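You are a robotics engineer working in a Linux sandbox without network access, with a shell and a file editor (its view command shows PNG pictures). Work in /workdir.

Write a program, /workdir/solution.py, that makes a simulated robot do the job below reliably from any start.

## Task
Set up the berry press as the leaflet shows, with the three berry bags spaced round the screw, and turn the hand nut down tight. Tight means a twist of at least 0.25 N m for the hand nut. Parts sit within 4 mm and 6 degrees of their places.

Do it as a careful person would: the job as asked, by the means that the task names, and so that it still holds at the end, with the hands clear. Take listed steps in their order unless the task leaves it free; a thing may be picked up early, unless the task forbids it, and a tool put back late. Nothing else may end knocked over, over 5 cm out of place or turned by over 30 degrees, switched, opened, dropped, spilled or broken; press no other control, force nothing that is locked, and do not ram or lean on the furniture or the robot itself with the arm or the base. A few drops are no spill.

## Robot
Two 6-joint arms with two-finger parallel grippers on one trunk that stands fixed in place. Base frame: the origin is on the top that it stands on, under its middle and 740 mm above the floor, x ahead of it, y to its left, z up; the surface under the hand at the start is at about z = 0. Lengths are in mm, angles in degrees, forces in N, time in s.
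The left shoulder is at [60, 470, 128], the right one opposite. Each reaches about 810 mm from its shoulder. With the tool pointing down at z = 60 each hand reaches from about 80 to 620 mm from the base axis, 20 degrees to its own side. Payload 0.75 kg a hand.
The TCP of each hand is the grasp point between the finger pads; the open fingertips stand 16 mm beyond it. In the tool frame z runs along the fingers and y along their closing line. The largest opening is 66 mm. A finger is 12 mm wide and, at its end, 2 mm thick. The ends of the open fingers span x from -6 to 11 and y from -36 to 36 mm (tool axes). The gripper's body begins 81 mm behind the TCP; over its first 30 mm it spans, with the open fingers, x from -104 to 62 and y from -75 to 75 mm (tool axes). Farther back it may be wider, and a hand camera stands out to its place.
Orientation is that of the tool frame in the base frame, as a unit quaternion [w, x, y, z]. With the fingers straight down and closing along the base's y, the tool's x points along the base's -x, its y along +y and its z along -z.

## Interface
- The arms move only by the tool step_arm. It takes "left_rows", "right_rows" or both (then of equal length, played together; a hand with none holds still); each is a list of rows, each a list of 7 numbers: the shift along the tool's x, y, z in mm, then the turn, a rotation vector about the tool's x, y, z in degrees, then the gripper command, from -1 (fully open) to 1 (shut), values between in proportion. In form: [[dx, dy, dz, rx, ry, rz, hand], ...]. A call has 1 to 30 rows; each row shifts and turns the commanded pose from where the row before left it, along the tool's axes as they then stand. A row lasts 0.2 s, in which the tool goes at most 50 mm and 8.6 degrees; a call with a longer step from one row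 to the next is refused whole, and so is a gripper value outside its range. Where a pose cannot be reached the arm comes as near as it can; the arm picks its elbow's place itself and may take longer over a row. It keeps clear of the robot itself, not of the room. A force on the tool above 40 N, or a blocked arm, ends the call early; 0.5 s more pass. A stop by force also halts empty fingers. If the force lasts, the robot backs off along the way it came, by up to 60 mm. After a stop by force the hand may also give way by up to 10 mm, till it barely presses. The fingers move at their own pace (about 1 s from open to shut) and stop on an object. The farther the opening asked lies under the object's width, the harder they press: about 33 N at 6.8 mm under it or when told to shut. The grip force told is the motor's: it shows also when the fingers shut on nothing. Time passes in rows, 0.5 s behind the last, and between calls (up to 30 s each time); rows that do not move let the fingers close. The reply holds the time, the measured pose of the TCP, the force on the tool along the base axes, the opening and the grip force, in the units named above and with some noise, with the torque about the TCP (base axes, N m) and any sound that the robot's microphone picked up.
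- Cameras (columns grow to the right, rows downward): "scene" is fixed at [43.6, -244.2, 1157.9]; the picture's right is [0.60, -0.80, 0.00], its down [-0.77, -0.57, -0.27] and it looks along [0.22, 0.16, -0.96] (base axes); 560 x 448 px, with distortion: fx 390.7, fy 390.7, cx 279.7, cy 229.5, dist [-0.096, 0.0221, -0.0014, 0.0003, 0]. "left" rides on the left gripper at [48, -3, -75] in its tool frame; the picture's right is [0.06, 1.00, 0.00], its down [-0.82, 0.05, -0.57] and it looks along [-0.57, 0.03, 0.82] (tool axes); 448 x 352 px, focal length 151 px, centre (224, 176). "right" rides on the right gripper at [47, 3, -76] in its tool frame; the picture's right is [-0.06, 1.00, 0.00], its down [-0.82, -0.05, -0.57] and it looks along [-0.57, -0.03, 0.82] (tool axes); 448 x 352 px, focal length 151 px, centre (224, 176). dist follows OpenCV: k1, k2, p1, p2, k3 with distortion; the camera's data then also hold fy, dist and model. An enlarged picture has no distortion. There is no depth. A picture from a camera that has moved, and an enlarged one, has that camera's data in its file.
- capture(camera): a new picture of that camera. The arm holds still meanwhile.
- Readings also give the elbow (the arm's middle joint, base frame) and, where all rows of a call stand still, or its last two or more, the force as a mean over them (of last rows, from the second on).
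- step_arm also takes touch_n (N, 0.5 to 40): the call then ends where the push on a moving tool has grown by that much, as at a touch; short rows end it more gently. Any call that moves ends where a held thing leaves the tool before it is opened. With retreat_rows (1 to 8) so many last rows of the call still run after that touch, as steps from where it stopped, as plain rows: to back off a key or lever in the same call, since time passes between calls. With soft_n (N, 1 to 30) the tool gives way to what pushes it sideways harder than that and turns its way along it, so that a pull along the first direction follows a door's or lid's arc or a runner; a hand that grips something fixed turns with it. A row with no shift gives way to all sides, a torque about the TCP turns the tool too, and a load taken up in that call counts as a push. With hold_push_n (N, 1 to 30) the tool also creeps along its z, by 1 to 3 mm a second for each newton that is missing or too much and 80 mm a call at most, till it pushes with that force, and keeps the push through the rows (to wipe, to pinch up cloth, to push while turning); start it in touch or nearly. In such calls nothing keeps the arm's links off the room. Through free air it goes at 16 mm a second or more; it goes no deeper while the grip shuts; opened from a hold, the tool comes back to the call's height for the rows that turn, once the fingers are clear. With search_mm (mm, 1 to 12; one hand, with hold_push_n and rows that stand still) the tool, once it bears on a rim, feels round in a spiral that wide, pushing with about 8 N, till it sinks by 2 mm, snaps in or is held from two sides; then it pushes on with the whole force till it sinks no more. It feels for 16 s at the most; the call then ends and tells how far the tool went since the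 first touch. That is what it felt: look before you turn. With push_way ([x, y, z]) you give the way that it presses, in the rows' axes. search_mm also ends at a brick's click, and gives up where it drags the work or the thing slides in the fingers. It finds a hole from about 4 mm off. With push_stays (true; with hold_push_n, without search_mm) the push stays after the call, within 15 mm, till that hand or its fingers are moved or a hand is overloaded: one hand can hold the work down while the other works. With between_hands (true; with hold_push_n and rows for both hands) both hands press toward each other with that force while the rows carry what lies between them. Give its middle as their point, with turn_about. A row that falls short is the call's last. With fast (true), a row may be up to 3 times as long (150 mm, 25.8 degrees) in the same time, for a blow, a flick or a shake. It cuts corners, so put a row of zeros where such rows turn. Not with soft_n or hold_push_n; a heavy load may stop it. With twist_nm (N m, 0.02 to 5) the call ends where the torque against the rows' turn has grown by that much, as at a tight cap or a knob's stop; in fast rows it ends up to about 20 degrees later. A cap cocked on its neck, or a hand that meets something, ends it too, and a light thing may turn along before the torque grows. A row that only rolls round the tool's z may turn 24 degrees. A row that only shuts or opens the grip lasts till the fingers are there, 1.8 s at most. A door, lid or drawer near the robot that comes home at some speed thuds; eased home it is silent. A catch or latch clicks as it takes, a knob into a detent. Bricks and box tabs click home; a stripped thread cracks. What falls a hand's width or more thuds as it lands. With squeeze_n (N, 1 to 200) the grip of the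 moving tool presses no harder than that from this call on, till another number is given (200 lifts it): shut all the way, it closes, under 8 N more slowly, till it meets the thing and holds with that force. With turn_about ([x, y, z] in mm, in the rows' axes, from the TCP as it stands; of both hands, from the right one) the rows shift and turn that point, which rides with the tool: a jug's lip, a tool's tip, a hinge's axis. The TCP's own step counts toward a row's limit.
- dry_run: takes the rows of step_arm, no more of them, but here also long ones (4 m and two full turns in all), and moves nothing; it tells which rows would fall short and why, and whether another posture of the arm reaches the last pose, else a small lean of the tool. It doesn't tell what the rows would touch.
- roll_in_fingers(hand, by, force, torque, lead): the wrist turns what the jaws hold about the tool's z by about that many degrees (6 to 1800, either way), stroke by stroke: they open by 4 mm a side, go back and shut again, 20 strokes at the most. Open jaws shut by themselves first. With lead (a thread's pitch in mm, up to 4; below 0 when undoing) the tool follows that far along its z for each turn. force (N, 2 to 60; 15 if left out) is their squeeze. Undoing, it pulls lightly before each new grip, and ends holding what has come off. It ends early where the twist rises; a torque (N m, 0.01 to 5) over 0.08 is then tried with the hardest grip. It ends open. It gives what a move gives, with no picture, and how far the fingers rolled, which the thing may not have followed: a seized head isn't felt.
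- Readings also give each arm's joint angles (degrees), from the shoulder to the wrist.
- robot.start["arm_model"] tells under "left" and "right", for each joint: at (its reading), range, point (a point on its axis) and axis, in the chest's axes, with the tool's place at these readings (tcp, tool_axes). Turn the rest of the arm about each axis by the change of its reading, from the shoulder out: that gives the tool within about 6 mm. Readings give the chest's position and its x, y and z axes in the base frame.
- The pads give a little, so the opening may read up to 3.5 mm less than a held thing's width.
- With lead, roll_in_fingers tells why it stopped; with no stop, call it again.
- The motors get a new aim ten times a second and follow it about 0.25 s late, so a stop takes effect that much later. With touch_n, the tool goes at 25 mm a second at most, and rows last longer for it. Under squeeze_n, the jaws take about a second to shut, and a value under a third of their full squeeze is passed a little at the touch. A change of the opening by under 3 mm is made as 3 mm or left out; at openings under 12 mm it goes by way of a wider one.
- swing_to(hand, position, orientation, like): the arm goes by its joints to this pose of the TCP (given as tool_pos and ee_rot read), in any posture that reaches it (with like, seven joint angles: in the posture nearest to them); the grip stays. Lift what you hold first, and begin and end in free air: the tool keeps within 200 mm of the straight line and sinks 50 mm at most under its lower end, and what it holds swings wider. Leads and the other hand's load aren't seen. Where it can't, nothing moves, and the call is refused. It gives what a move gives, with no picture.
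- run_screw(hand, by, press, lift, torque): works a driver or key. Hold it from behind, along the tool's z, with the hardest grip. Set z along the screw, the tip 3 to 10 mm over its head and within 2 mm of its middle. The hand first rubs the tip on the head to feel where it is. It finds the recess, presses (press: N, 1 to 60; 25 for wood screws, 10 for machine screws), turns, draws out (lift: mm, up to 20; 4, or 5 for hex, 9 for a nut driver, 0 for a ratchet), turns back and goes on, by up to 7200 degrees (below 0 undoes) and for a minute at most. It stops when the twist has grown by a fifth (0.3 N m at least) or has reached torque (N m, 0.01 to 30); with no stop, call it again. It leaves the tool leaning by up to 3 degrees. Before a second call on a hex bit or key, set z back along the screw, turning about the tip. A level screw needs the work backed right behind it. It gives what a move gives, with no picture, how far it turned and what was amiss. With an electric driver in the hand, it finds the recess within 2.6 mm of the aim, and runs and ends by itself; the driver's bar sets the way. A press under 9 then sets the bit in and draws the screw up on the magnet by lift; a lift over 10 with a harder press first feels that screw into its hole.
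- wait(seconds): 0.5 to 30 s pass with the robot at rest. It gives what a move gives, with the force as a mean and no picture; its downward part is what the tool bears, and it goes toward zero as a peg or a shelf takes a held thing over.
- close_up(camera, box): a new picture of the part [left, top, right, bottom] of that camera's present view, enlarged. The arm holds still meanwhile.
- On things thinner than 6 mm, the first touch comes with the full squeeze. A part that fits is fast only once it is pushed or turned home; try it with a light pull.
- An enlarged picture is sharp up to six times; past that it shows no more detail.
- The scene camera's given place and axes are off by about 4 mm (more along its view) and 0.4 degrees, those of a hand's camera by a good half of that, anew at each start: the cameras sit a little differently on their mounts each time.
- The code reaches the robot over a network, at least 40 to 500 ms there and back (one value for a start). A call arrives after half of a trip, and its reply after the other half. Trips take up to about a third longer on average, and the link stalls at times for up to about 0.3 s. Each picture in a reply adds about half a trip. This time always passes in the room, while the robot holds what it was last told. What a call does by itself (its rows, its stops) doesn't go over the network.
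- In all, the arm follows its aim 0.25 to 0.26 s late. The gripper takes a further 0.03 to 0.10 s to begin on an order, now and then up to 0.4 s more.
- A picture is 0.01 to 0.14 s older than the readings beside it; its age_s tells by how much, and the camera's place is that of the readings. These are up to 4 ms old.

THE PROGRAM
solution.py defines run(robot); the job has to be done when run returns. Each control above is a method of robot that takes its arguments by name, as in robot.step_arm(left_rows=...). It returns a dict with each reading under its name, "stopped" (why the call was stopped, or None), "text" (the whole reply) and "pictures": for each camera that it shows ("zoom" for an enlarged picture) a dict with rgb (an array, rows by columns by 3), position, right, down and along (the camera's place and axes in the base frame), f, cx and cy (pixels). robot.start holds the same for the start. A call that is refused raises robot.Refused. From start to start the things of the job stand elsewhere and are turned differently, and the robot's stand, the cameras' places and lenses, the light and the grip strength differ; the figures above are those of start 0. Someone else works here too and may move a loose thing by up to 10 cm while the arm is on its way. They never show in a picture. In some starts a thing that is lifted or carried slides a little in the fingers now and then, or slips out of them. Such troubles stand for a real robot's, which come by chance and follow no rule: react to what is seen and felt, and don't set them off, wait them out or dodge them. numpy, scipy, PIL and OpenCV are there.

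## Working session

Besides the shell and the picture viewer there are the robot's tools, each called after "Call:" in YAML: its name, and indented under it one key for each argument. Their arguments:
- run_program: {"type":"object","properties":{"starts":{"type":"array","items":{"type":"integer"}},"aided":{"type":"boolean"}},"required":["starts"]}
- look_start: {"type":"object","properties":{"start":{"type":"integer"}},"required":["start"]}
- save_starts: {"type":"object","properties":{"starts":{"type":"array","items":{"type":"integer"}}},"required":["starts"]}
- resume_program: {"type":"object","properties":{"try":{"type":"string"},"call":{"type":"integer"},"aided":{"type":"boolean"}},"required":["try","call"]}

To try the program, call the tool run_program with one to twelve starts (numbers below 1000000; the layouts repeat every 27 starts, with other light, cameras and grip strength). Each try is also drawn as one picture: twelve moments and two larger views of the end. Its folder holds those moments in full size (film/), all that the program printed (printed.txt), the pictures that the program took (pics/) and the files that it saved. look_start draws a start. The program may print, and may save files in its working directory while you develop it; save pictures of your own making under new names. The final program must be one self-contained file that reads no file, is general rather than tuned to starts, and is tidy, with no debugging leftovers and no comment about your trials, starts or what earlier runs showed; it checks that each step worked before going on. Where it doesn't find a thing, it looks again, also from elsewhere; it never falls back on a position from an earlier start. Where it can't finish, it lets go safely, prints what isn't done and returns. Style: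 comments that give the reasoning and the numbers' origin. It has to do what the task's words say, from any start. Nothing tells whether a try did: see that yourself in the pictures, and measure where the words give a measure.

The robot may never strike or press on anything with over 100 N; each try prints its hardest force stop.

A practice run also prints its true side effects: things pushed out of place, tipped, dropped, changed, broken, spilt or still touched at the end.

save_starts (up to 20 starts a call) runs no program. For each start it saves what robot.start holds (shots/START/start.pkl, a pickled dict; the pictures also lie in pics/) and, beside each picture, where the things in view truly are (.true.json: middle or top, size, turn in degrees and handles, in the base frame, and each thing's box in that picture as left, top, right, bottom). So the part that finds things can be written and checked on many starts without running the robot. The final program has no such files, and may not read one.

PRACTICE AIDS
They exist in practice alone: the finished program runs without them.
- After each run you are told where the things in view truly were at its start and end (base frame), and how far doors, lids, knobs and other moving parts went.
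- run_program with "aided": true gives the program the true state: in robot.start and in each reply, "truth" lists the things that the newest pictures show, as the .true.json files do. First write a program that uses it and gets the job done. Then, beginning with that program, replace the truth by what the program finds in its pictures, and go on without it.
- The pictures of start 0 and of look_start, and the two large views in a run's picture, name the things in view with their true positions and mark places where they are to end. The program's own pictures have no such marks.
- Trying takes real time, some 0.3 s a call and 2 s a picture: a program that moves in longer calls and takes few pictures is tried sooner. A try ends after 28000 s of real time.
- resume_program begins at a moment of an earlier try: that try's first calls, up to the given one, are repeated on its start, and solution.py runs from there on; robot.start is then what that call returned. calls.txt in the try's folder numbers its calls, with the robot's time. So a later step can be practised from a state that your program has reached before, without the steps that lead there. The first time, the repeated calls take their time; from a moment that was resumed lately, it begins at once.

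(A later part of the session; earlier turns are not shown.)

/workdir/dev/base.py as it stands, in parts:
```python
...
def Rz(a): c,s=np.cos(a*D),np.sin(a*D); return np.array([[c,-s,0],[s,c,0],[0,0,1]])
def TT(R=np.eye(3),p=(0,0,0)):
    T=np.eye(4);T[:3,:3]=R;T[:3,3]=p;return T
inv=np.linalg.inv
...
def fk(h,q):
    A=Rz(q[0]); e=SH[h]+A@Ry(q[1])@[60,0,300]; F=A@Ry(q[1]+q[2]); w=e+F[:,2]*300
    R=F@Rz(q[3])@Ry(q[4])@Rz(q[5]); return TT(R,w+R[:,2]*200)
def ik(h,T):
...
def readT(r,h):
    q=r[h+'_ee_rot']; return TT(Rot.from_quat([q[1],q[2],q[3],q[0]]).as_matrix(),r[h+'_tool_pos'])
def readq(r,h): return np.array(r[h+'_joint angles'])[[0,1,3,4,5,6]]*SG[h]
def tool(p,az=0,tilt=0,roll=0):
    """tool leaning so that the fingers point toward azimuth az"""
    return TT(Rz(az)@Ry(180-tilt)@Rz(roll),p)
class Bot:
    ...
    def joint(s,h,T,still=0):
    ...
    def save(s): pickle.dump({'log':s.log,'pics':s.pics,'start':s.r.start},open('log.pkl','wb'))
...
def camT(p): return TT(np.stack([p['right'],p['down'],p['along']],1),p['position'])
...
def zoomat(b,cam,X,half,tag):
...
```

View /workdir/m2.png

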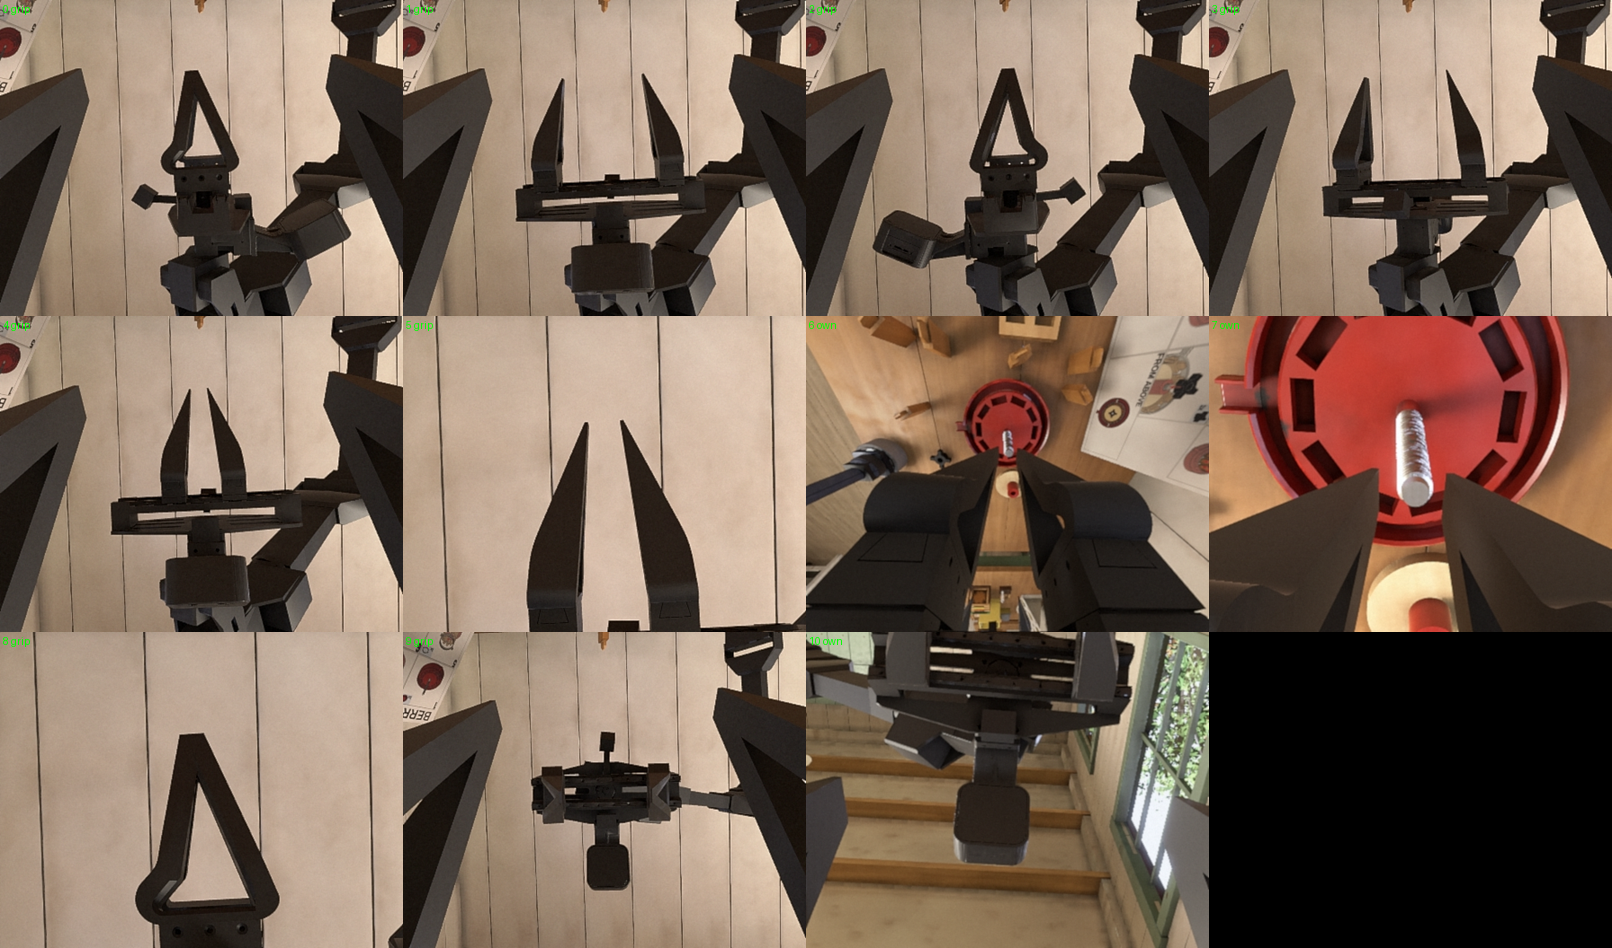

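View /workdir/m3.png

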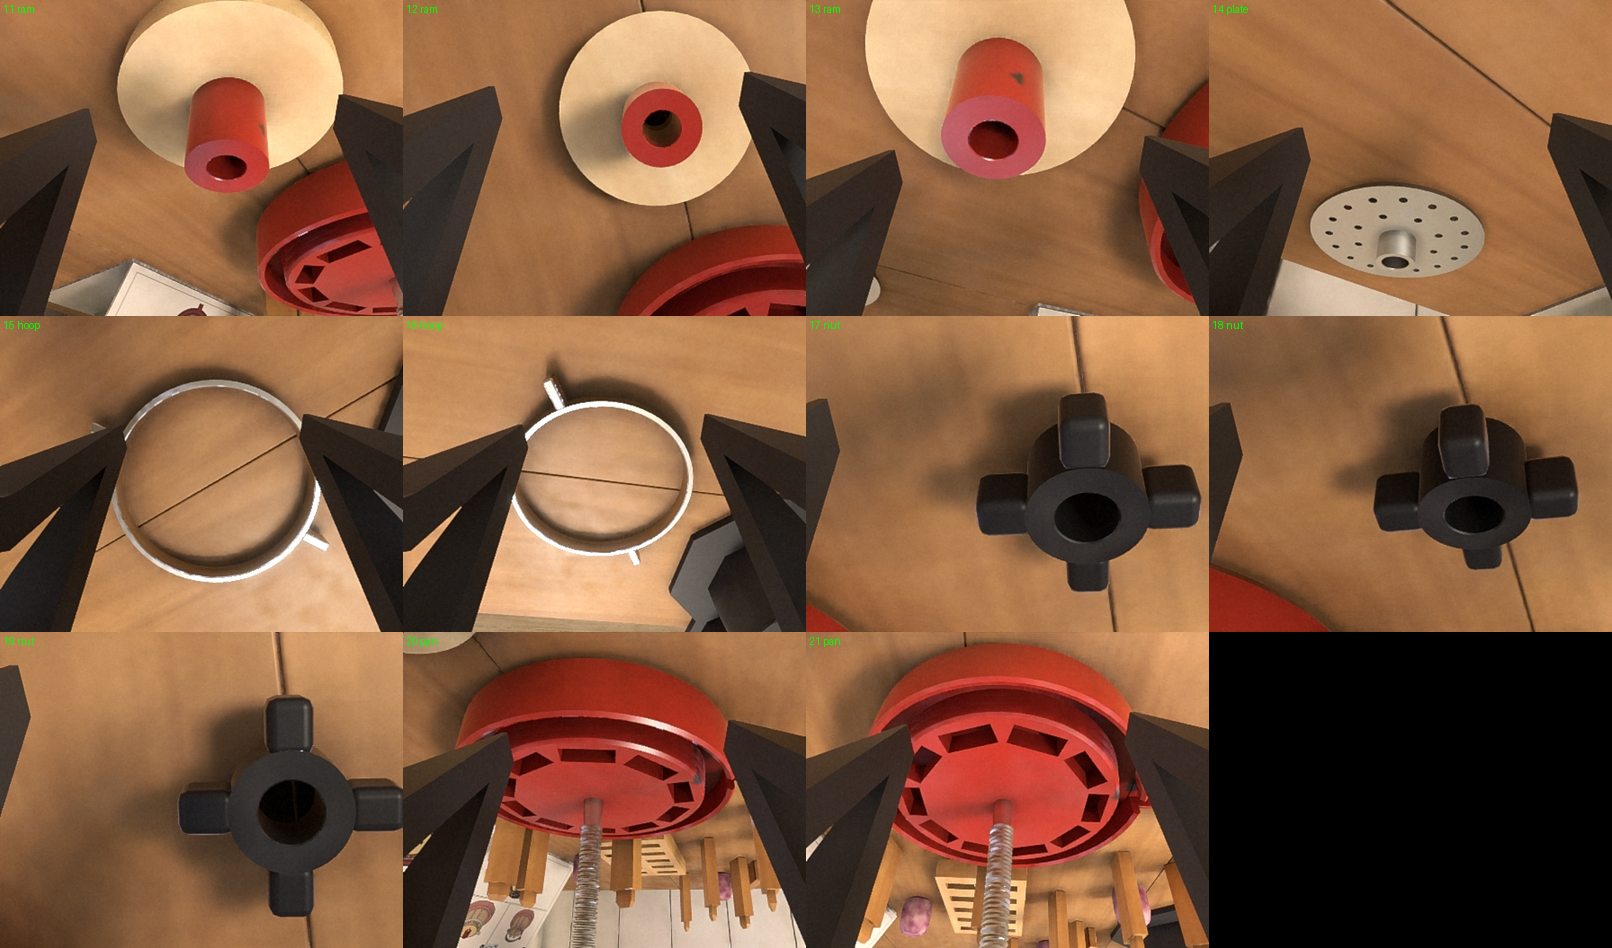

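View /workdir/m1.png

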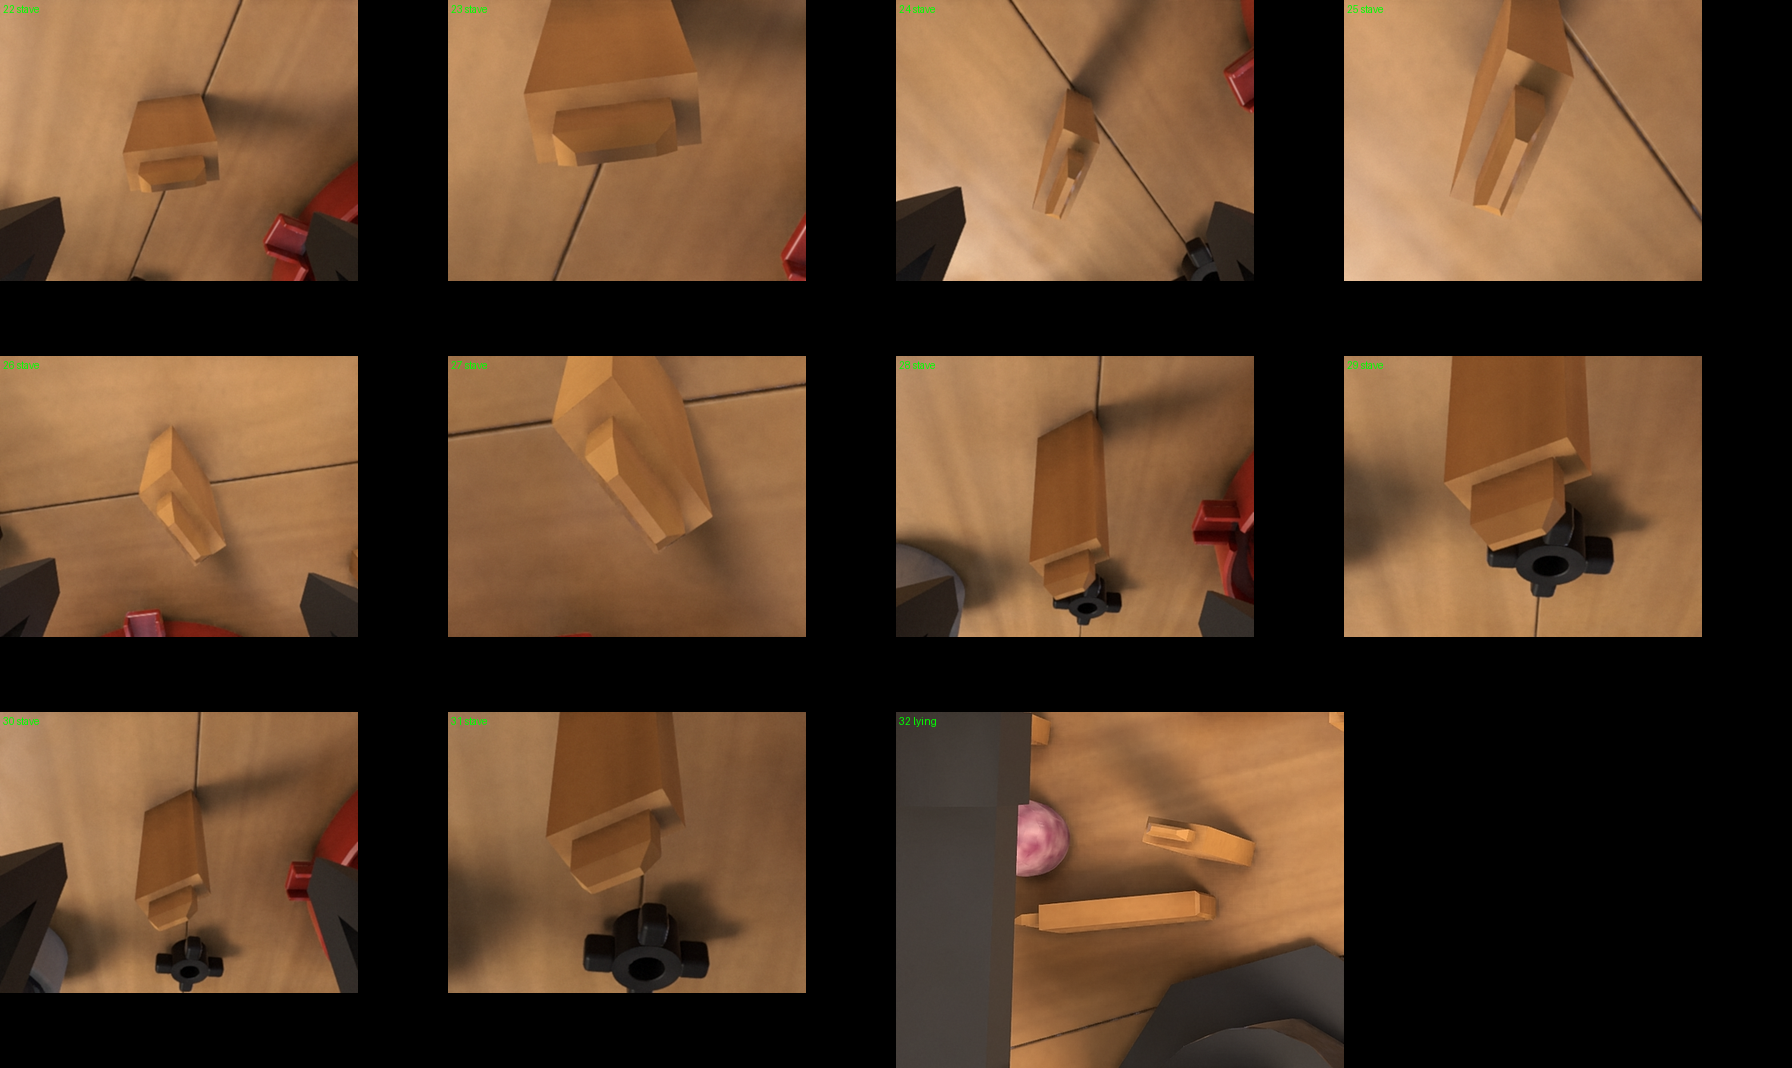

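```bash
cd /workdir; python3 - <<'EOF'
import pickle
from PIL import Image
L=pickle.load(open('runs/007_start12/log.pkl','rb'))
a=Image.fromarray(L['pics'][32]['rgb']).crop((130,110,470,300)).resize((1020,570),Image.BICUBIC)
b=Image.fromarray(L['pics'][20]['rgb']).crop((80,150,400,340)).resize((960,570),Image.BICUBIC)
M=Image.new('RGB',(1020,1140));M.paste(a,(0,0));M.paste(b,(0,570));M.save('m1.png')
print({k:v for k,v in L['pics'][32].items() if k not in('rgb','read')})
EOF
```

```text
{'position': array([  23. ,  148.9, 1152.1]), 'right': array([-0.2635, -0.9647,  0.    ]), 'down': array([-0.9448,  0.2581, -0.202 ]), 'along': array([ 0.1949, -0.0532, -0.9794]), 'f': 2466.9, 'cx': 1205.1, 'cy': -112.8, 'age_s': 0.083, 'cam': 'scene', 'tag': 'lying'}
```

View /workdir/m1.png

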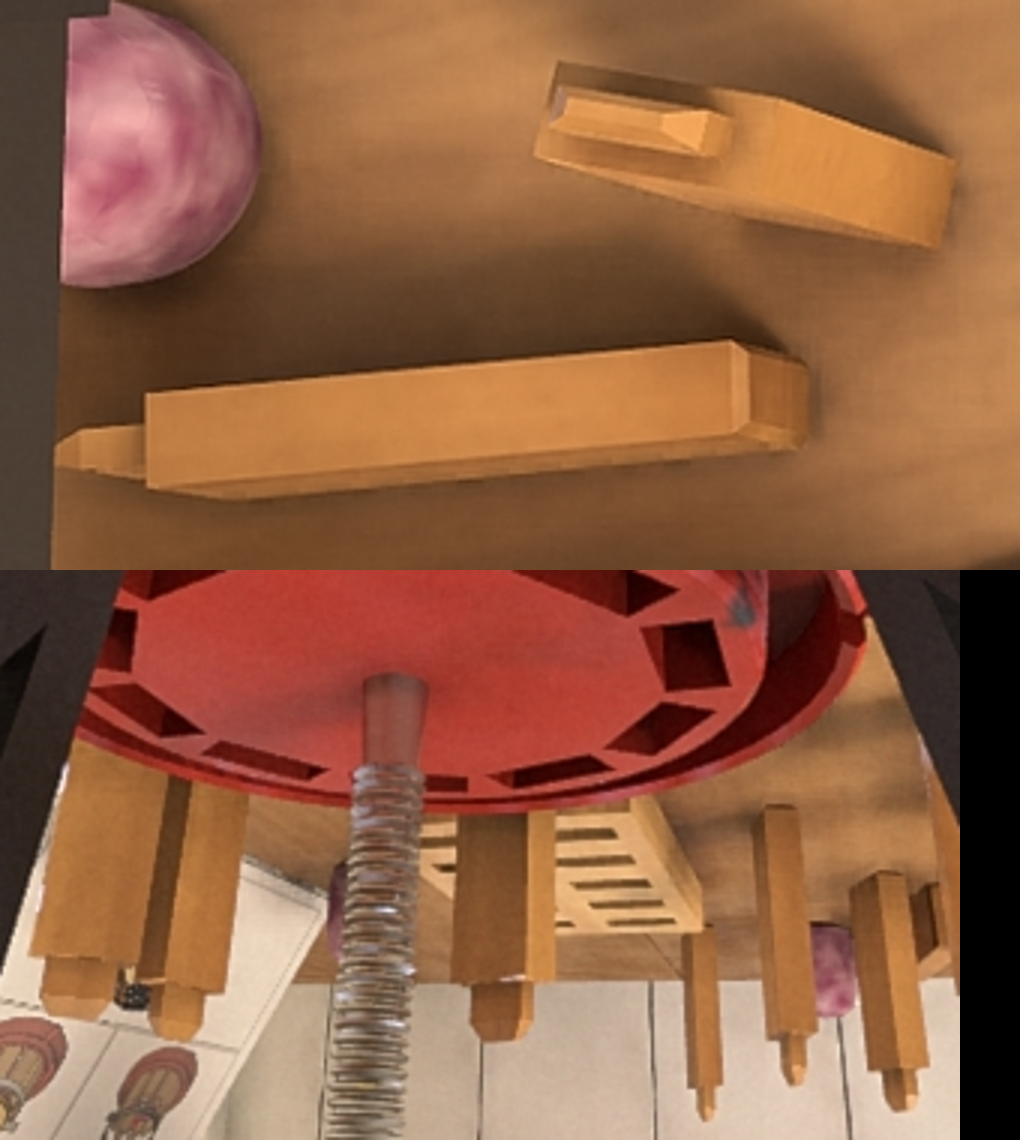

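```bash
cd /workdir; cat > dev/vis0.py <<'EOF'
import cv2, numpy as np, pickle
from base import *
from scipy.optimize import least_squares
def expT(v): return TT(Rot.from_rotvec(np.asarray(v[3:])*D).as_matrix(),v[:3])
def ap(T,X): return X@T[:3,:3].T+T[:3,3]
class V:
    def __init__(s,p):
        s.p=p; s.rgb=p['rgb']; s.T=camT(p); u,_,w=np.linalg.svd(s.T[:3,:3]); s.T[:3,:3]=u@w
        s.f=p['f']; s.c=np.array([p['cx'],p['cy']])-0.5
        s.im=cv2.GaussianBlur(np.log(s.rgb.astype(np.float32)+25),(0,0),0.8)
    def px(s,Xc): return Xc[:,:2]/Xc[:,2:]*s.f+s.c
    def search(s,u,n,R):
        t=np.stack([-n[:,1],n[:,0]],1); k=np.arange(-R-1,R+1.01,0.5); a=np.array([-2,-1,0,1,2.])
        G=u[:,None,None]+n[:,None,None]*k[None,:,None,None]+t[:,None,None]*a[None,None,:,None]
        G=G.reshape(len(u),-1,2).astype(np.float32)
        P=cv2.remap(s.im,G[...,0],G[...,1],cv2.INTER_CUBIC,borderMode=cv2.BORDER_REPLICATE).reshape(len(u),len(k),5,3).mean(2)
        g=np.linalg.norm(P[:,2:]-P[:,:-2],axis=2); k=k[1:-1]
        pk=(g[:,1:-1]>=g[:,2:])&(g[:,1:-1]>g[:,:-2])
        sc=np.where(pk,np.sqrt(g[:,1:-1])*np.exp(-0.5*(k[1:-1]/(0.7*R))**2),0); j=sc.argmax(1)+1; i=np.arange(len(u))
        a,b,c=g[i,j-1],g[i,j],g[i,j+1]; d=k[j]+0.25*(a-c)/np.minimum(a-2*b+c,-1e-9)
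        H,W=s.im.shape[:2]; ok=(sc.max(1)>0)&(u[:,0]>3)&(u[:,0]<W-4)&(u[:,1]>3)&(u[:,1]<H-4)
        return np.where(ok,d,0),np.where(ok,b,0)
def seg(a,b,n):
    a,b=np.array(a,float),np.array(b,float); t=(np.arange(n)+1)/(n+1); return np.hstack([a+(b-a)*t[:,None],np.tile((b-a)/np.linalg.norm(b-a),(n,1))])
def circ(r,z,n):
    a=np.arange(n)*2*np.pi/n; return np.stack([r*np.cos(a),r*np.sin(a),0*a+z,-np.sin(a),np.cos(a),0*a],1)
def apE(T,E): return np.hstack([ap(T,E[:,:3]),E[:,3:]@T[:3,:3].T])
def edge_px(v,Ec):
    u=v.px(Ec[:,:3]); t=v.px(Ec[:,:3]+0.01*Ec[:,3:])-u; t/=np.linalg.norm(t,axis=1)[:,None]+1e-12; return u,np.stack([t[:,1],-t[:,0]],1)
def fit(views,fn,x0,prior,Rs=(8,5,3,2,2),gmin=0.02):
    """fn(x)-> list of edges in camera frames"""
    x=np.array(x0,float)
    for R in Rs:
        obs=[]
        for v,E in zip(views,fn(x)):
            u,n=edge_px(v,E); d,g=v.search(u,n,R); obs.append((u+n*d[:,None],n,g/(g+3*gmin)*(g>gmin)))
        def res(y): return np.concatenate([((v.px(E[:,:3])-o[0])*o[1]).sum(1) for v,E,o in zip(views,fn(y),obs)])
        w0=np.concatenate([o[2] for o in obs])
        for it in range(4):
            r=res(x); J=np.stack([(res(x+1e-3*e)-r)/1e-3 for e in np.eye(len(x))],1)
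            w=w0/(1+(r/(R/4))**2)**2
            H=J.T@(J*w[:,None])+np.diag(1/np.array(prior)**2)
            x-=np.linalg.solve(H,J.T@(w*r)+(x-x0)/np.array(prior)**2)
    r=res(x); return x,np.mean((abs(r)<1)&(w0>0)),np.sqrt(np.diag(inv(H)))
def shift(v,Ec,R,sig=2.5):
    u,n=edge_px(v,Ec); gx=cv2.Sobel(v.im,-1,1,0)/8; gy=cv2.Sobel(v.im,-1,0,1)/8
    k=np.round(np.arctan2(n[:,1],n[:,0])/np.pi*8).astype(int)%8; H,W=gx.shape[:2]; S=np.zeros((2*R+1,2*R+1),np.float32)
    mag=np.sqrt((gx**2+gy**2).sum(2))
    for j in range(8):
        a=j*np.pi/8; g=np.linalg.norm(gx*np.cos(a)+gy*np.sin(a),axis=2); e=(g/(mag+1e-6))**8*mag/(mag+0.04)
        e=np.pad(cv2.GaussianBlur(e.astype(np.float32),(0,0),sig),2*R)
        for x,y in np.round(u[k==j]).astype(int):
            if -R<=x<W+R and -R<=y<H+R: S+=e[y+R:y+3*R+1,x+R:x+3*R+1]
    y,x=np.unravel_index(S.argmax(),S.shape); c=np.median(u,0)
    a=np.append((c-v.c)/v.f,1); b=np.append((c+[x-R,y-R]-v.c)/v.f,1)
    return TT(Rot.align_vectors([b],[a])[0].as_matrix())
def draw(v,Es,sc=2):
    im=cv2.resize(v.rgb,None,fx=sc,fy=sc,interpolation=cv2.INTER_CUBIC)
    for p in v.px(Es[:,:3]):
        if abs(p).max()<3000: cv2.circle(im,tuple(np.round((p+0.5)*sc*16-8).astype(int)),14,(0,255,0),-1,cv2.LINE_AA,4)
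    return im
def sheet(ims,cols,name='/workdir/m1.png'):
    h=max(i.shape[0] for i in ims);w=max(i.shape[1] for i in ims); M=np.zeros((h*((len(ims)+cols-1)//cols),w*cols,3),np.uint8)
    for k,i in enumerate(ims): M[k//cols*h:k//cols*h+i.shape[0],k%cols*w:k%cols*w+i.shape[1]]=i
    cv2.imwrite(name,M[...,::-1])
EOF
cat > dev/m_pan.py <<'EOF'
from vis0 import *
np.set_printoptions(precision=2,suppress=True,linewidth=170)
L=pickle.load(open('../runs/006_start12/log.pkl','rb')); L2=pickle.load(open('../runs/007_start12/log.pkl','rb'))
vs=[V(p) for p in L['pics']+L2['pics'] if p['tag'] in('pan','pan_scene')]
def pan(g):
    ri,ro,l,h,rp,hr,rr,rt=g; E=[]
    for k in range(10):
        c=[(ri,-l/2,h),(ro,-l/2,h),(ro,l/2,h),(ri,l/2,h)]
        E+= [apE(TT(Rz(36*k)),seg(c[i],c[(i+1)%4],n)) for i,n in enumerate((3,6,3,6))]
    return np.vstack(E+[circ(rp,h,40),circ(104,hr,50),circ(rr,hr,40),circ(rt,170,24)])
g0=np.array([57,73,36,34,80,34,98,6.]); P=TT(Rz(180),(330,100,0))
Cs=[]
for v in vs:
    C=inv(v.T)@P; C=shift(v,apE(C,pan(g0)),70)@C
    x,q,sd=fit([v],lambda x:[apE(C@expT(x),pan(g0))],np.zeros(6),[10,10,10,3,3,3],Rs=(14,10,8,5,3)); Cs.append(C@expT(x))
for it in range(2):
    fn=lambda x:[apE(C@expT(x[8+6*i:14+6*i]),pan(x[:8])) for i,C in enumerate(Cs)]
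    x,q,sd=fit(vs,fn,np.r_[g0,np.zeros(6*len(vs))],[5]*8+[10,10,10,3,3,3]*len(vs),Rs=(8,5,3,2))
    print(x[:8],q,sd[:8]); g0=x[:8]; Cs=[C@expT(x[8+6*i:14+6*i]) for i,C in enumerate(Cs)]
for v,C in zip(vs,Cs):
    Tt=P@inv(C); h=v.p['cam']
    if h=='scene': print(Tt[:3,3]-v.T[:3,3],Rot.from_matrix(Tt[:3,:3]@v.T[:3,:3].T).as_rotvec()/D); continue
    Tr=readT(v.p['read'],h); Ttool=Tt@inv(v.T)@Tr
    print(h,readq(v.p['read'],h),Ttool[:3,3]-Tr[:3,3],Rot.from_matrix(Ttool[:3,:3]@Tr[:3,:3].T).as_rotvec()/D, ik(h,Ttool)-readq(v.p['read'],h))
pickle.dump((Cs,[v.p for v in vs]),open('pan_fit.pkl','wb'))
sheet([draw(vs[i],apE(Cs[i],pan(g0)),1.3) for i in (0,3,9,12,18,19)],3)
EOF
cd dev; time python3 m_pan.py
```

```text
[59.87 74.24 33.52 42.55 81.82 38.31 98.85  6.38] 0.5166167664670659 [0.06 0.06 0.08 0.44 0.1  0.47 0.07 0.05]
[60.15 74.31 33.21 46.1  82.3  41.8  98.86  6.25] 0.6747005988023952 [0.04 0.05 0.06 0.33 0.08 0.36 0.06 0.05]
[-13.89  -3.33   7.43] [-0.39 -0.68  0.04]
left [-47.1   7.5  74.7   0.4  98.4   2.8] [-10.3    1.86   0.92] [ 0.68 -1.55 -0.3 ] [-1.75 -2.21  2.64  1.66 -1.1  -1.4 ]
left [-54.6   5.8  82.4   0.4  93.6  -4.5] [-10.4    0.76   0.35] [ 0.67 -1.83 -0.45] [-2.26 -1.67  1.99  1.92 -0.84 -1.8 ]
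left [-54.2  20.2  62.2   0.4  97.9  -4.1] [-10.74   0.19   0.79] [ 0.65 -1.81 -0.27] [-1.93 -1.99  2.83  1.87 -1.39 -1.45]
left [-54.1  20.6  61.5   0.4  98.2  56. ] [-8.01  1.21  0.75] [ 0.52 -1.55 -0.23] [-1.44 -1.78  2.59  1.53 -1.22 -1.12]
left [-54.1  20.7  61.4   0.4  98.2 115.9] [ 5.78 10.02  5.89] [-2.54  1.27 -0.48] [ 2.5  -2.    1.89 -2.65 -1.07  2.59]
left [-54.1  20.8  61.4   0.5  98.1 -63.7] [-11.55  -2.5    0.4 ] [ 0.84 -1.8  -0.25] [-2.26 -1.49  2.09  2.   -0.97 -1.86]
left [ -54.    20.8   61.3    0.5   98.3 -123.5] [-9.22 -5.19  0.3 ] [ 1.25 -1.52 -0.21] [-2.21 -0.15  0.23  2.05  0.17 -1.78]
left [-47.1  22.8  58.2   0.4  99.4   2.9] [-10.12   0.96   1.52] [ 0.77 -1.4  -0.2 ] [-1.49 -2.23  3.01  1.55 -1.24 -1.11]
left [-63.1  22.6  60.4   0.6  98.6 -12.9] [-11.22  -0.48   0.2 ] [ 0.5  -1.89 -0.31] [-2.08 -1.45  2.18  1.82 -1.1  -1.66]
left [-55.   25.4  55.4   1.7  85.1  -4.6] [-11.54  -0.91   0.15] [ 0.84 -1.8  -0.29] [-1.96 -1.95  3.23  2.26 -1.59 -1.45]
left [-55.3  16.5  71.6   3.4  64.6  -5.8] [ 3.53 -7.31  8.11] [ 2.05  2.61 -2.1 ] [ 0.59  4.06 -8.65 -2.27  7.53  3.14]
left [-55.4  16.3  72.1   3.6  63.8  54. ] [11.81  6.67  2.47] [-1.39  4.84 -0.52] [ 3.79  1.5  -3.22 -6.85  3.54  4.47]
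left [-55.4  16.2  72.3   3.5  64.  -65.9] [-9.33 -3.4   0.61] [ 1.02 -0.74 -0.42] [-1.68 -0.33  0.08  1.88  0.78 -1.39]
left [-60.9   8.1  85.5  17.7  69.8 -44.5] [-9.2  -1.31  2.89] [ 0.34 -0.75 -0.86] [-1.52 -0.96  0.76  1.13  0.34 -0.79]
left [-48.7   6.7  86.9 -13.   67.3  34.3] [-9.88  1.78 -1.65] [ 0.78 -1.47 -0.49] [-1.65 -1.69  2.32  2.   -1.28 -1.22]
left [-54.1  20.6  61.6   0.6  98.2  -3.9] [-11.1    0.17   0.47] [ 0.69 -1.82 -0.28] [-1.95 -2.    3.    1.85 -1.41 -1.54]
left [-54.1  15.5  77.8   0.6  88.9  -4.1] [-10.12   0.55   0.46] [ 0.71 -1.62 -0.64] [-1.87 -1.68  2.26  1.61 -0.96 -1.43]
right [ 61.8   9.2 106.6   5.6  34.7 -15.6] [-9.98 -0.94 -0.44] [-0.73 -1.62  0.76] [ 1.98 -1.02  1.5  -3.72 -0.66  3.26]
right [ 55.3  23.   76.5   8.7  67.7 -40.6] [-6.05 -0.64 -0.64] [-1.32 -1.98 -0.06] [ 1.53 -0.91  1.34 -2.81 -0.7   2.02]
real	2m24.861s
user	2m18.482s
sys	0m0.642s
```

View /workdir/m1.png

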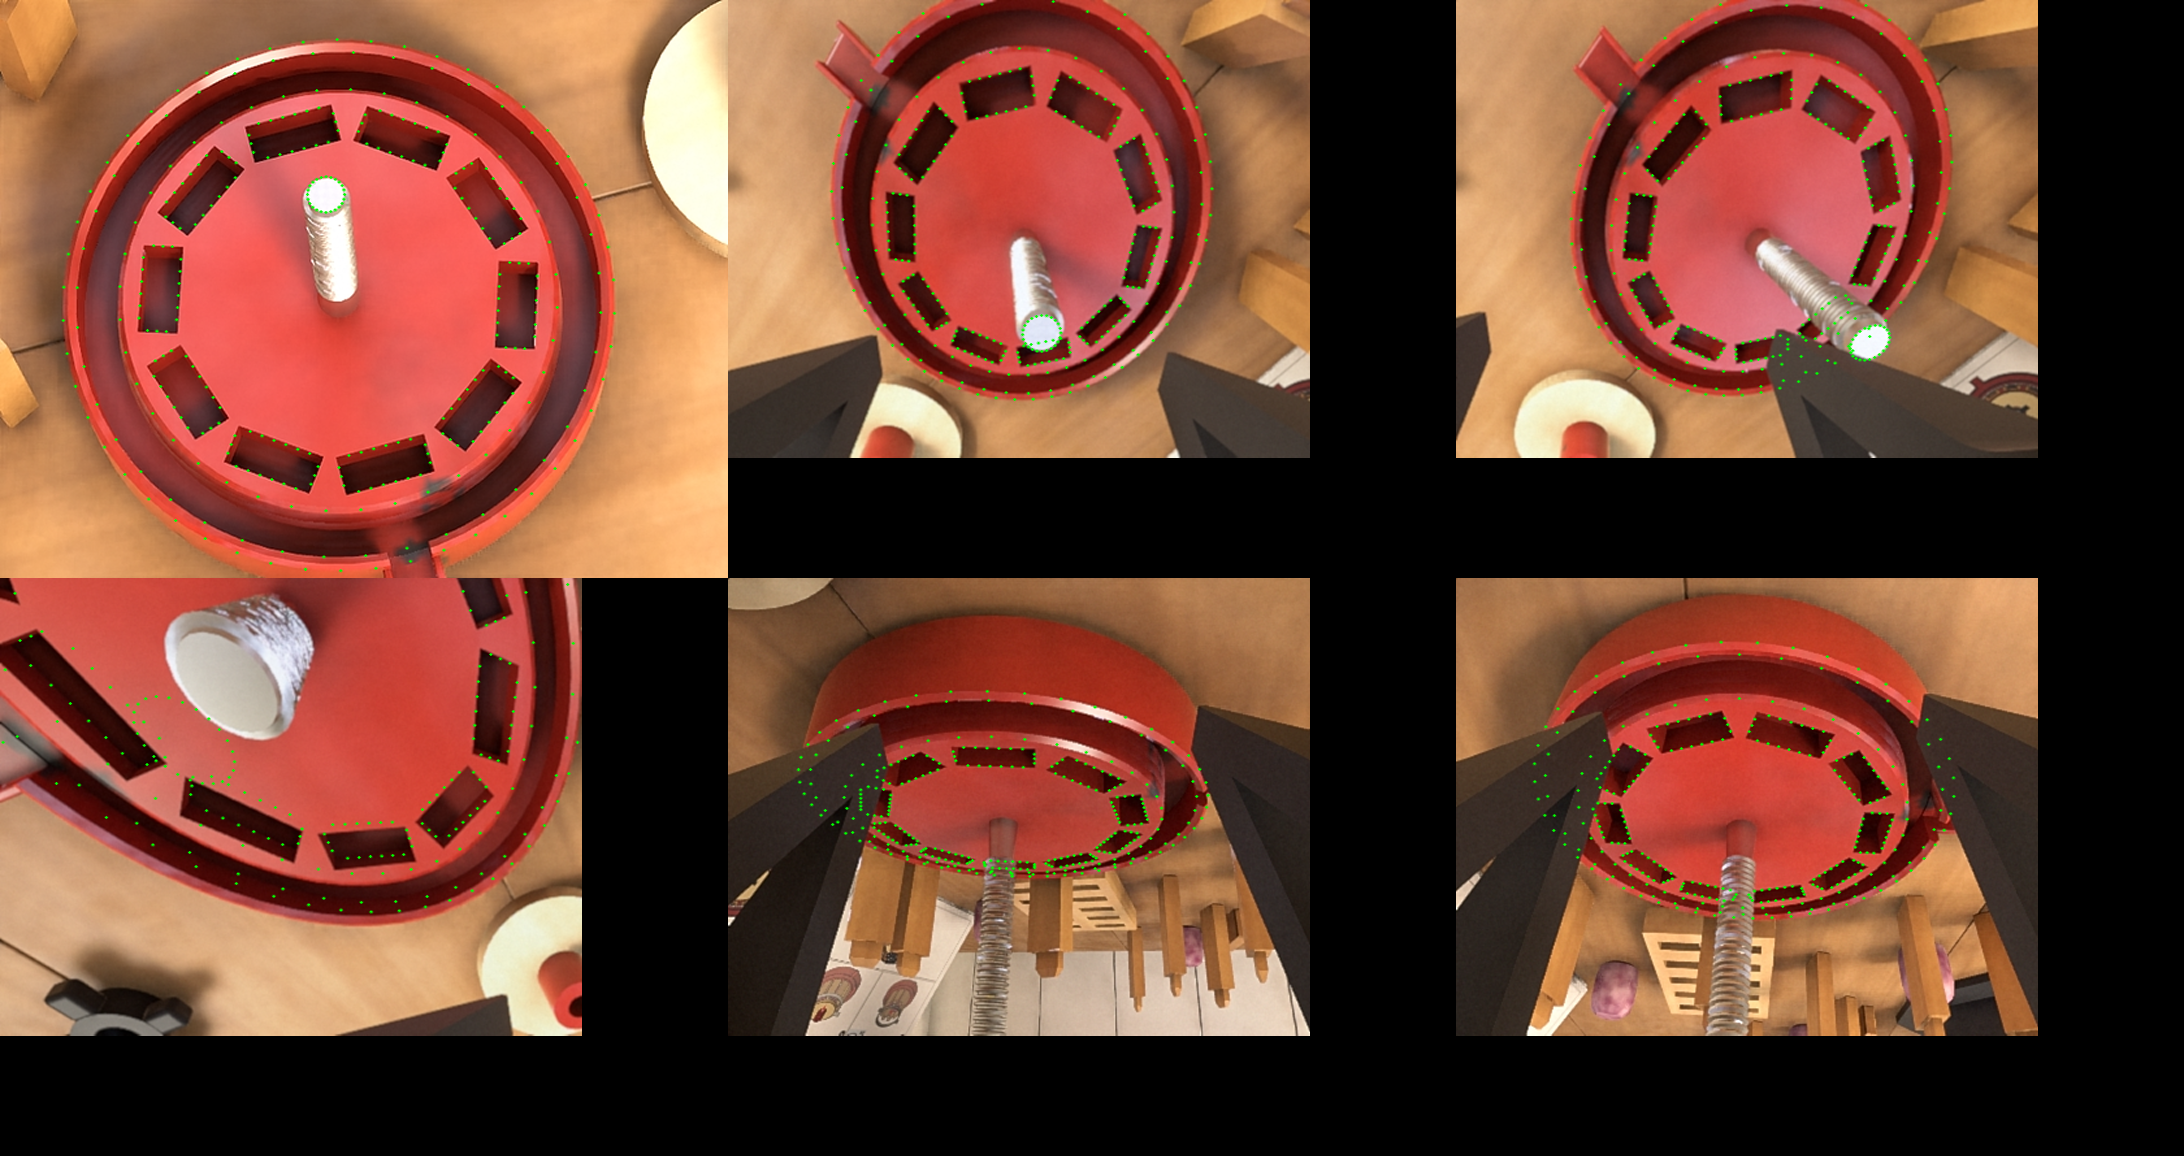

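```bash
cd /workdir/dev; cat >> vis0.py <<'EOF'
def fitg(views,Cs,model,g0,gprior,Rs=(6,4,3,2,2),gmin=0.02,prior=(10,10,10,3,3,3)):
    """shared geometry g, per-view pose; model(g,eye)->edges (fixed count for fixed eye)"""
    g=np.array(g0,float); ng=len(g); Cs=list(Cs)
    for R in Rs:
        eyes=[inv(C)[:3,3] for C in Cs]; obs=[]; masks=[]
        for v,C,e in zip(views,Cs,eyes):
            E,m=model(g,e); masks.append(m); u,n=edge_px(v,apE(C,E[m])); d,gr=v.search(u,n,R); obs.append((u+n*d[:,None],n,gr/(gr+3*gmin)*(gr>gmin)))
        for it in range(3):
            N=ng+6*len(views); H=np.zeros((N,N)); b=np.zeros(N); q=[]
            for i,(v,C,e,o,m) in enumerate(zip(views,Cs,eyes,obs,masks)):
                f=lambda E,C:((v.px(ap(C,E[m,:3]))-o[0])*o[1]).sum(1)
                E=model(g,e)[0]; r=f(E,C)
                J=np.stack([(f(model(g+1e-3*k,e)[0],C)-r)/1e-3 for k in np.eye(ng)]+[(f(E,C@expT(1e-3*k))-r)/1e-3 for k in np.eye(6)],1)
                w=o[2]/(1+(r/(R/4))**2)**2; ix=np.r_[:ng,ng+6*i:ng+6*i+6]
                H[np.ix_(ix,ix)]+=J.T@(J*w[:,None]); b[ix]+=J.T@(w*r); q.append(np.mean((abs(r)<0.7)&(o[2]>0)))
            H+=np.diag(1/np.r_[gprior,list(prior)*len(views)]**2); x=-np.linalg.solve(H,b)
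            g+=x[:ng]; Cs=[C@expT(x[ng+6*i:ng+6*i+6]) for i,C in enumerate(Cs)]
    return g,Cs,np.array(q),np.sqrt(np.diag(inv(H)))[:ng]
EOF
sed -i 's|np.log(s.rgb.astype(np.float32)+25)|s.rgb.astype(np.float32)/120|' vis0.py
cat > m_pan.py <<'EOF'
from vis0 import *
np.set_printoptions(precision=2,suppress=True,linewidth=170)
Cs,ps=pickle.load(open('pan_fit.pkl','rb')); keep=[0,1,2,3,4,6,7,8,9,10,14,15,16,17,18,19]
vs=[V(ps[i]) for i in keep]; Cs=[Cs[i] for i in keep]
def pan(g,eye):
    ri,ro,l,h,rp,hr,rr,rt=g; c=[(ri,-l/2,h),(ro,-l/2,h),(ro,l/2,h),(ri,l/2,h)]
    S=np.vstack([seg(c[i],c[(i+1)%4],n) for i,n in enumerate((3,6,3,6))])
    E=np.vstack([apE(TT(Rz(36*k)),S) for k in range(10)]+[circ(rp,h,40),circ(104,hr,50),circ(rr,hr,40),circ(rt,170,24),circ(104,0,60)])
    m=np.ones(len(E),bool); m[-60:]=((eye-E[-60:,:3])[:,:2]*E[-60:,:2]).sum(1)>0
    return E,m
g=[60.15,74.31,33.21,46.1,82.3,41.8,98.86,6.25]
for it in range(3):
    g,Cs,q,sd=fitg(vs,Cs,pan,g,[3]*8); print(g,sd,q)
P=TT(Rz(180),(340,100,0))
for v,C in zip(vs,Cs):
    Tt=P@inv(C); h=v.p['cam']
    if h=='scene': print(Tt[:3,3]-v.T[:3,3],Rot.from_matrix(Tt[:3,:3]@v.T[:3,:3].T).as_rotvec()/D); continue
    Tr=readT(v.p['read'],h); Ttool=Tt@inv(v.T)@Tr
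    print(h,readq(v.p['read'],h),Ttool[:3,3]-Tr[:3,3],Rot.from_matrix(Ttool[:3,:3]@Tr[:3,:3].T).as_rotvec()/D, ik(h,Ttool)-readq(v.p['read'],h))
pickle.dump((Cs,[v.p for v in vs]),open('pan_fit2.pkl','wb'))
sheet([draw(vs[i],apE(Cs[i],pan(g,inv(Cs[i])[:3,3])[0][pan(g,inv(Cs[i])[:3,3])[1]]),2) for i in (3,14)],2)
EOF
time python3 m_pan.py
```

```text
[59.91 74.37 33.48 46.14 82.1  41.97 98.88  6.11] [0.04 0.04 0.06 0.22 0.08 0.25 0.05 0.04] [0.79 0.77 0.84 0.88 0.84 0.89 0.84 0.81 0.81 0.44 0.62 0.61 0.86 0.82 0.66 0.7 ]
[59.91 74.36 33.48 46.14 82.05 41.96 98.88  6.11] [0.04 0.04 0.06 0.23 0.08 0.25 0.05 0.04] [0.79 0.77 0.84 0.88 0.84 0.88 0.84 0.82 0.81 0.44 0.62 0.6  0.87 0.82 0.66 0.7 ]
[59.91 74.36 33.48 46.13 82.04 41.95 98.88  6.11] [0.04 0.04 0.06 0.22 0.08 0.25 0.05 0.04] [0.78 0.77 0.84 0.88 0.84 0.88 0.85 0.82 0.81 0.44 0.62 0.6  0.87 0.82 0.66 0.7 ]
[-2.8  -2.37  8.16] [-0.38 -0.62 -0.17]
left [-47.1   7.5  74.7   0.4  98.4   2.8] [-0.35  1.43  0.68] [ 0.76 -1.57 -0.27] [-0.73 -0.77  0.8   1.73 -0.7  -0.39]
left [-54.6   5.8  82.4   0.4  93.6  -4.5] [-0.22  0.58  0.24] [ 0.7  -1.8  -0.42] [-1.01 -0.5   0.51  1.94 -0.53 -0.57]
left [-54.2  20.2  62.2   0.4  97.9  -4.1] [-0.55  0.    0.57] [ 0.7  -1.77 -0.24] [-0.87 -0.56  0.7   1.87 -0.66 -0.39]
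left [-54.1  20.6  61.5   0.4  98.2  56. ] [2.1  0.87 0.5 ] [ 0.61 -1.51 -0.23] [-0.43 -0.27  0.33  1.55 -0.41 -0.08]
left [-54.1  20.8  61.4   0.5  98.1 -63.7] [-1.44 -2.9   0.13] [ 0.96 -1.79 -0.25] [-1.26  0.02 -0.18  2.07 -0.15 -0.81]
left [ -54.    20.8   61.3    0.5   98.3 -123.5] [ 0.62 -4.92  0.09] [ 1.18 -1.58 -0.23] [-1.19  1.06 -1.61  2.07  0.66 -0.71]
left [-47.1  22.8  58.2   0.4  99.4   2.9] [-0.41  0.42  0.63] [ 0.83 -1.54 -0.2 ] [-0.7  -0.61  0.67  1.7  -0.59 -0.27]
left [-63.1  22.6  60.4   0.6  98.6 -12.9] [-0.97 -0.58  0.02] [ 0.54 -1.85 -0.3 ] [-0.93 -0.32  0.46  1.82 -0.5  -0.49]
left [-55.   25.4  55.4   1.7  85.1  -4.6] [-1.63 -0.88 -0.07] [ 0.84 -1.84 -0.24] [-0.98 -0.58  1.08  2.05 -0.9  -0.46]
left [-60.9   8.1  85.5  17.7  69.8 -44.5] [-2.03 -2.34  0.92] [ 0.66 -1.85 -0.71] [-1.2  -0.21  0.42  2.29 -0.3  -0.92]
left [-48.7   6.7  86.9 -13.   67.3  34.3] [-0.07  1.64 -1.92] [ 0.79 -1.54 -0.46] [-0.59 -0.48  0.79  1.72 -0.81 -0.18]
left [-54.1  20.6  61.6   0.6  98.2  -3.9] [-0.92  0.05  0.28] [ 0.72 -1.78 -0.26] [-0.89 -0.59  0.89  1.84 -0.7  -0.47]
left [-54.1  15.5  77.8   0.6  88.9  -4.1] [-0.41  0.52  0.08] [ 0.69 -1.76 -0.6 ] [-0.85 -0.63  0.82  1.74 -0.71 -0.45]
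right [ 61.8   9.2 106.6   5.6  34.7 -15.6] [ 0.11 -0.78 -0.39] [-0.76 -1.61  0.78] [ 0.61 -0.21  0.36 -2.52 -0.24  1.08]
right [ 55.3  23.   76.5   8.7  67.7 -40.6] [ 3.88 -0.52 -0.69] [-1.33 -1.99 -0.09] [ 0.53  0.22 -0.45 -2.62  0.05  1.07]
real	0m5.652s
user	0m5.050s
sys	0m0.250s
```

View /workdir/m1.png

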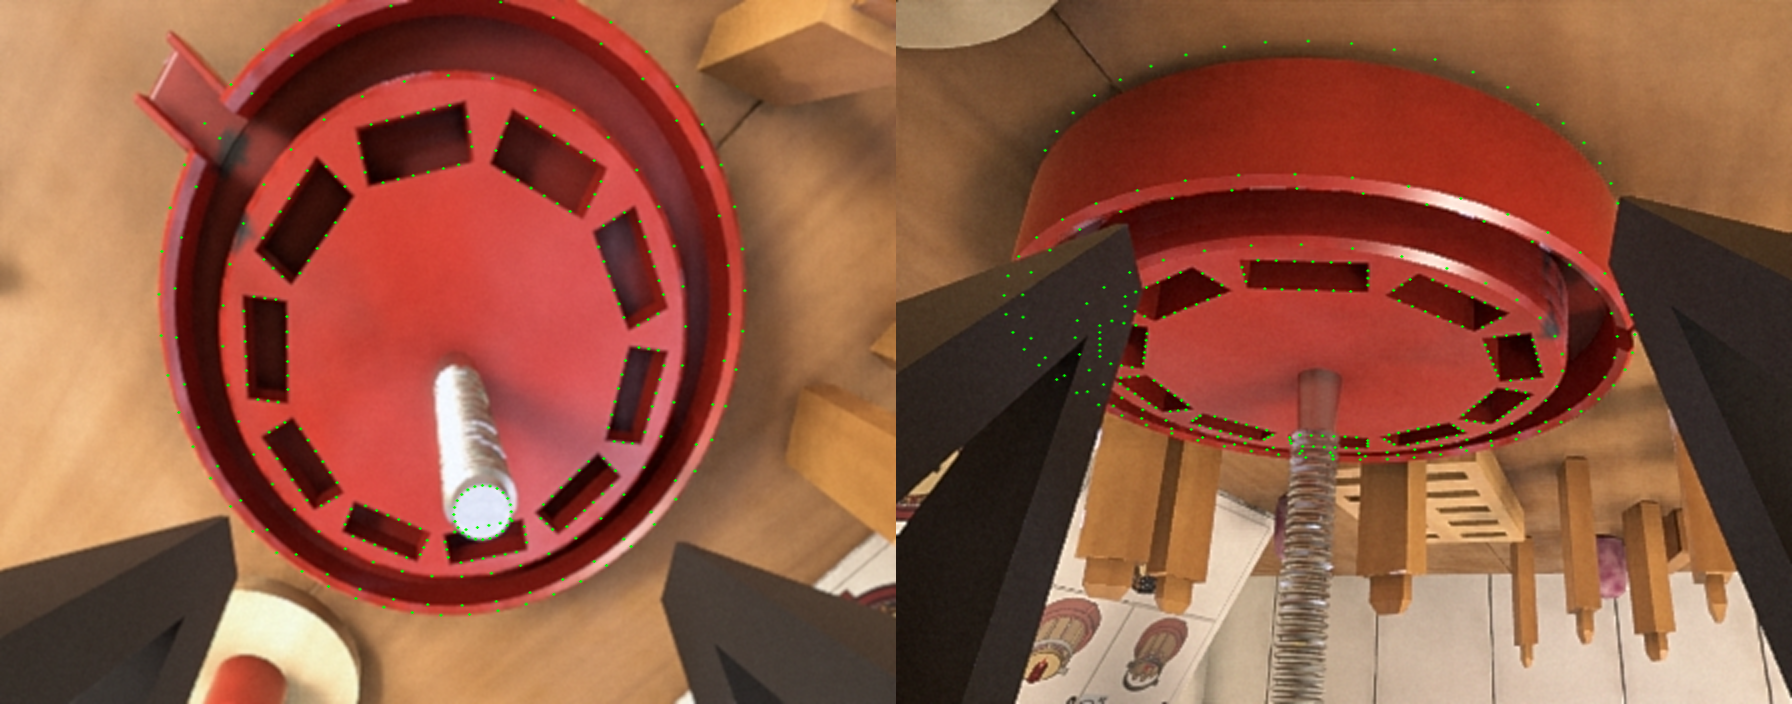

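```bash
cd /workdir; cat > solution.py <<'EOF'
import sys; sys.path.insert(0,'/workdir/dev')
from base import *
BODY=np.array([[0,0,16],[62,0,-70],[-125,30,-100],[-125,-30,-100],[-125,0,-150],[30,75,-85],[30,-75,-85],[-30,75,-85],[-30,-75,-85],[0,0,-200]],float)
def safe(T):
    P=BODY@T[:3,:3].T+T[:3,3]
    return P[:,2].min()>195 and P[:,0].max()<520 and np.hypot(P[:,0]+30,P[:,1]).min()>130 and abs(P[:,1]).max()<600
def run(robot):
    b=Bot(robot); rng=np.random.default_rng(1)
    t=[t for t in robot.start['truth'] if t['name']=='press pan'][0]
    a=(t['yaw']-90)*D; pan=np.array(t['centre'],float)-10*np.array([np.cos(a),np.sin(a),0]); pan[2]=46
    for h,s in(('left',1),('right',-1)):
        b.joint(h,tool((300,s*480,280),0,0,0))
    zoomat(b,'scene',pan+[0,0,20],55,'pan')
    for h,s in(('left',1),('right',-1)):
        X=inv(readT(b.r.start,h))@camT(b.r.start['pictures'][h]); n=0
        while n<45:
            T=tool((rng.uniform(120,480),s*rng.uniform(-120,450),rng.uniform(205,330)),rng.uniform(-180,180),rng.choice([0,rng.uniform(0,50)]),rng.uniform(-180,180))
            q=ik(h,T)
            if q is None or not safe(T) or abs(q[3])>80 or q[4]<20 or q[2]<25: continue
            c=(inv(T@X)@np.r_[pan,1])[:3]
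            if c[2]<150: continue
            u=c[:2]/c[2]*151; r=125/c[2]*151
            if not(abs(u[0])<170-r and u[1]-r*0.7>-176 and u[1]<-25-r*0.3): continue
            q0=ik(h,b.cmd[h])
            if not all(safe(fk(h,q0+(q-q0)*k/10)) for k in range(1,11)): continue
            b.joint(h,T,still=int(rng.choice([0,2,5]))); n+=1
            zoomat(b,h,pan+[0,0,20],max(38,r*1.5),'pan')
        b.joint(h,tool((300,s*480,280),0,0,0))
    b.save()
EOF
```

```text
(no output)
```

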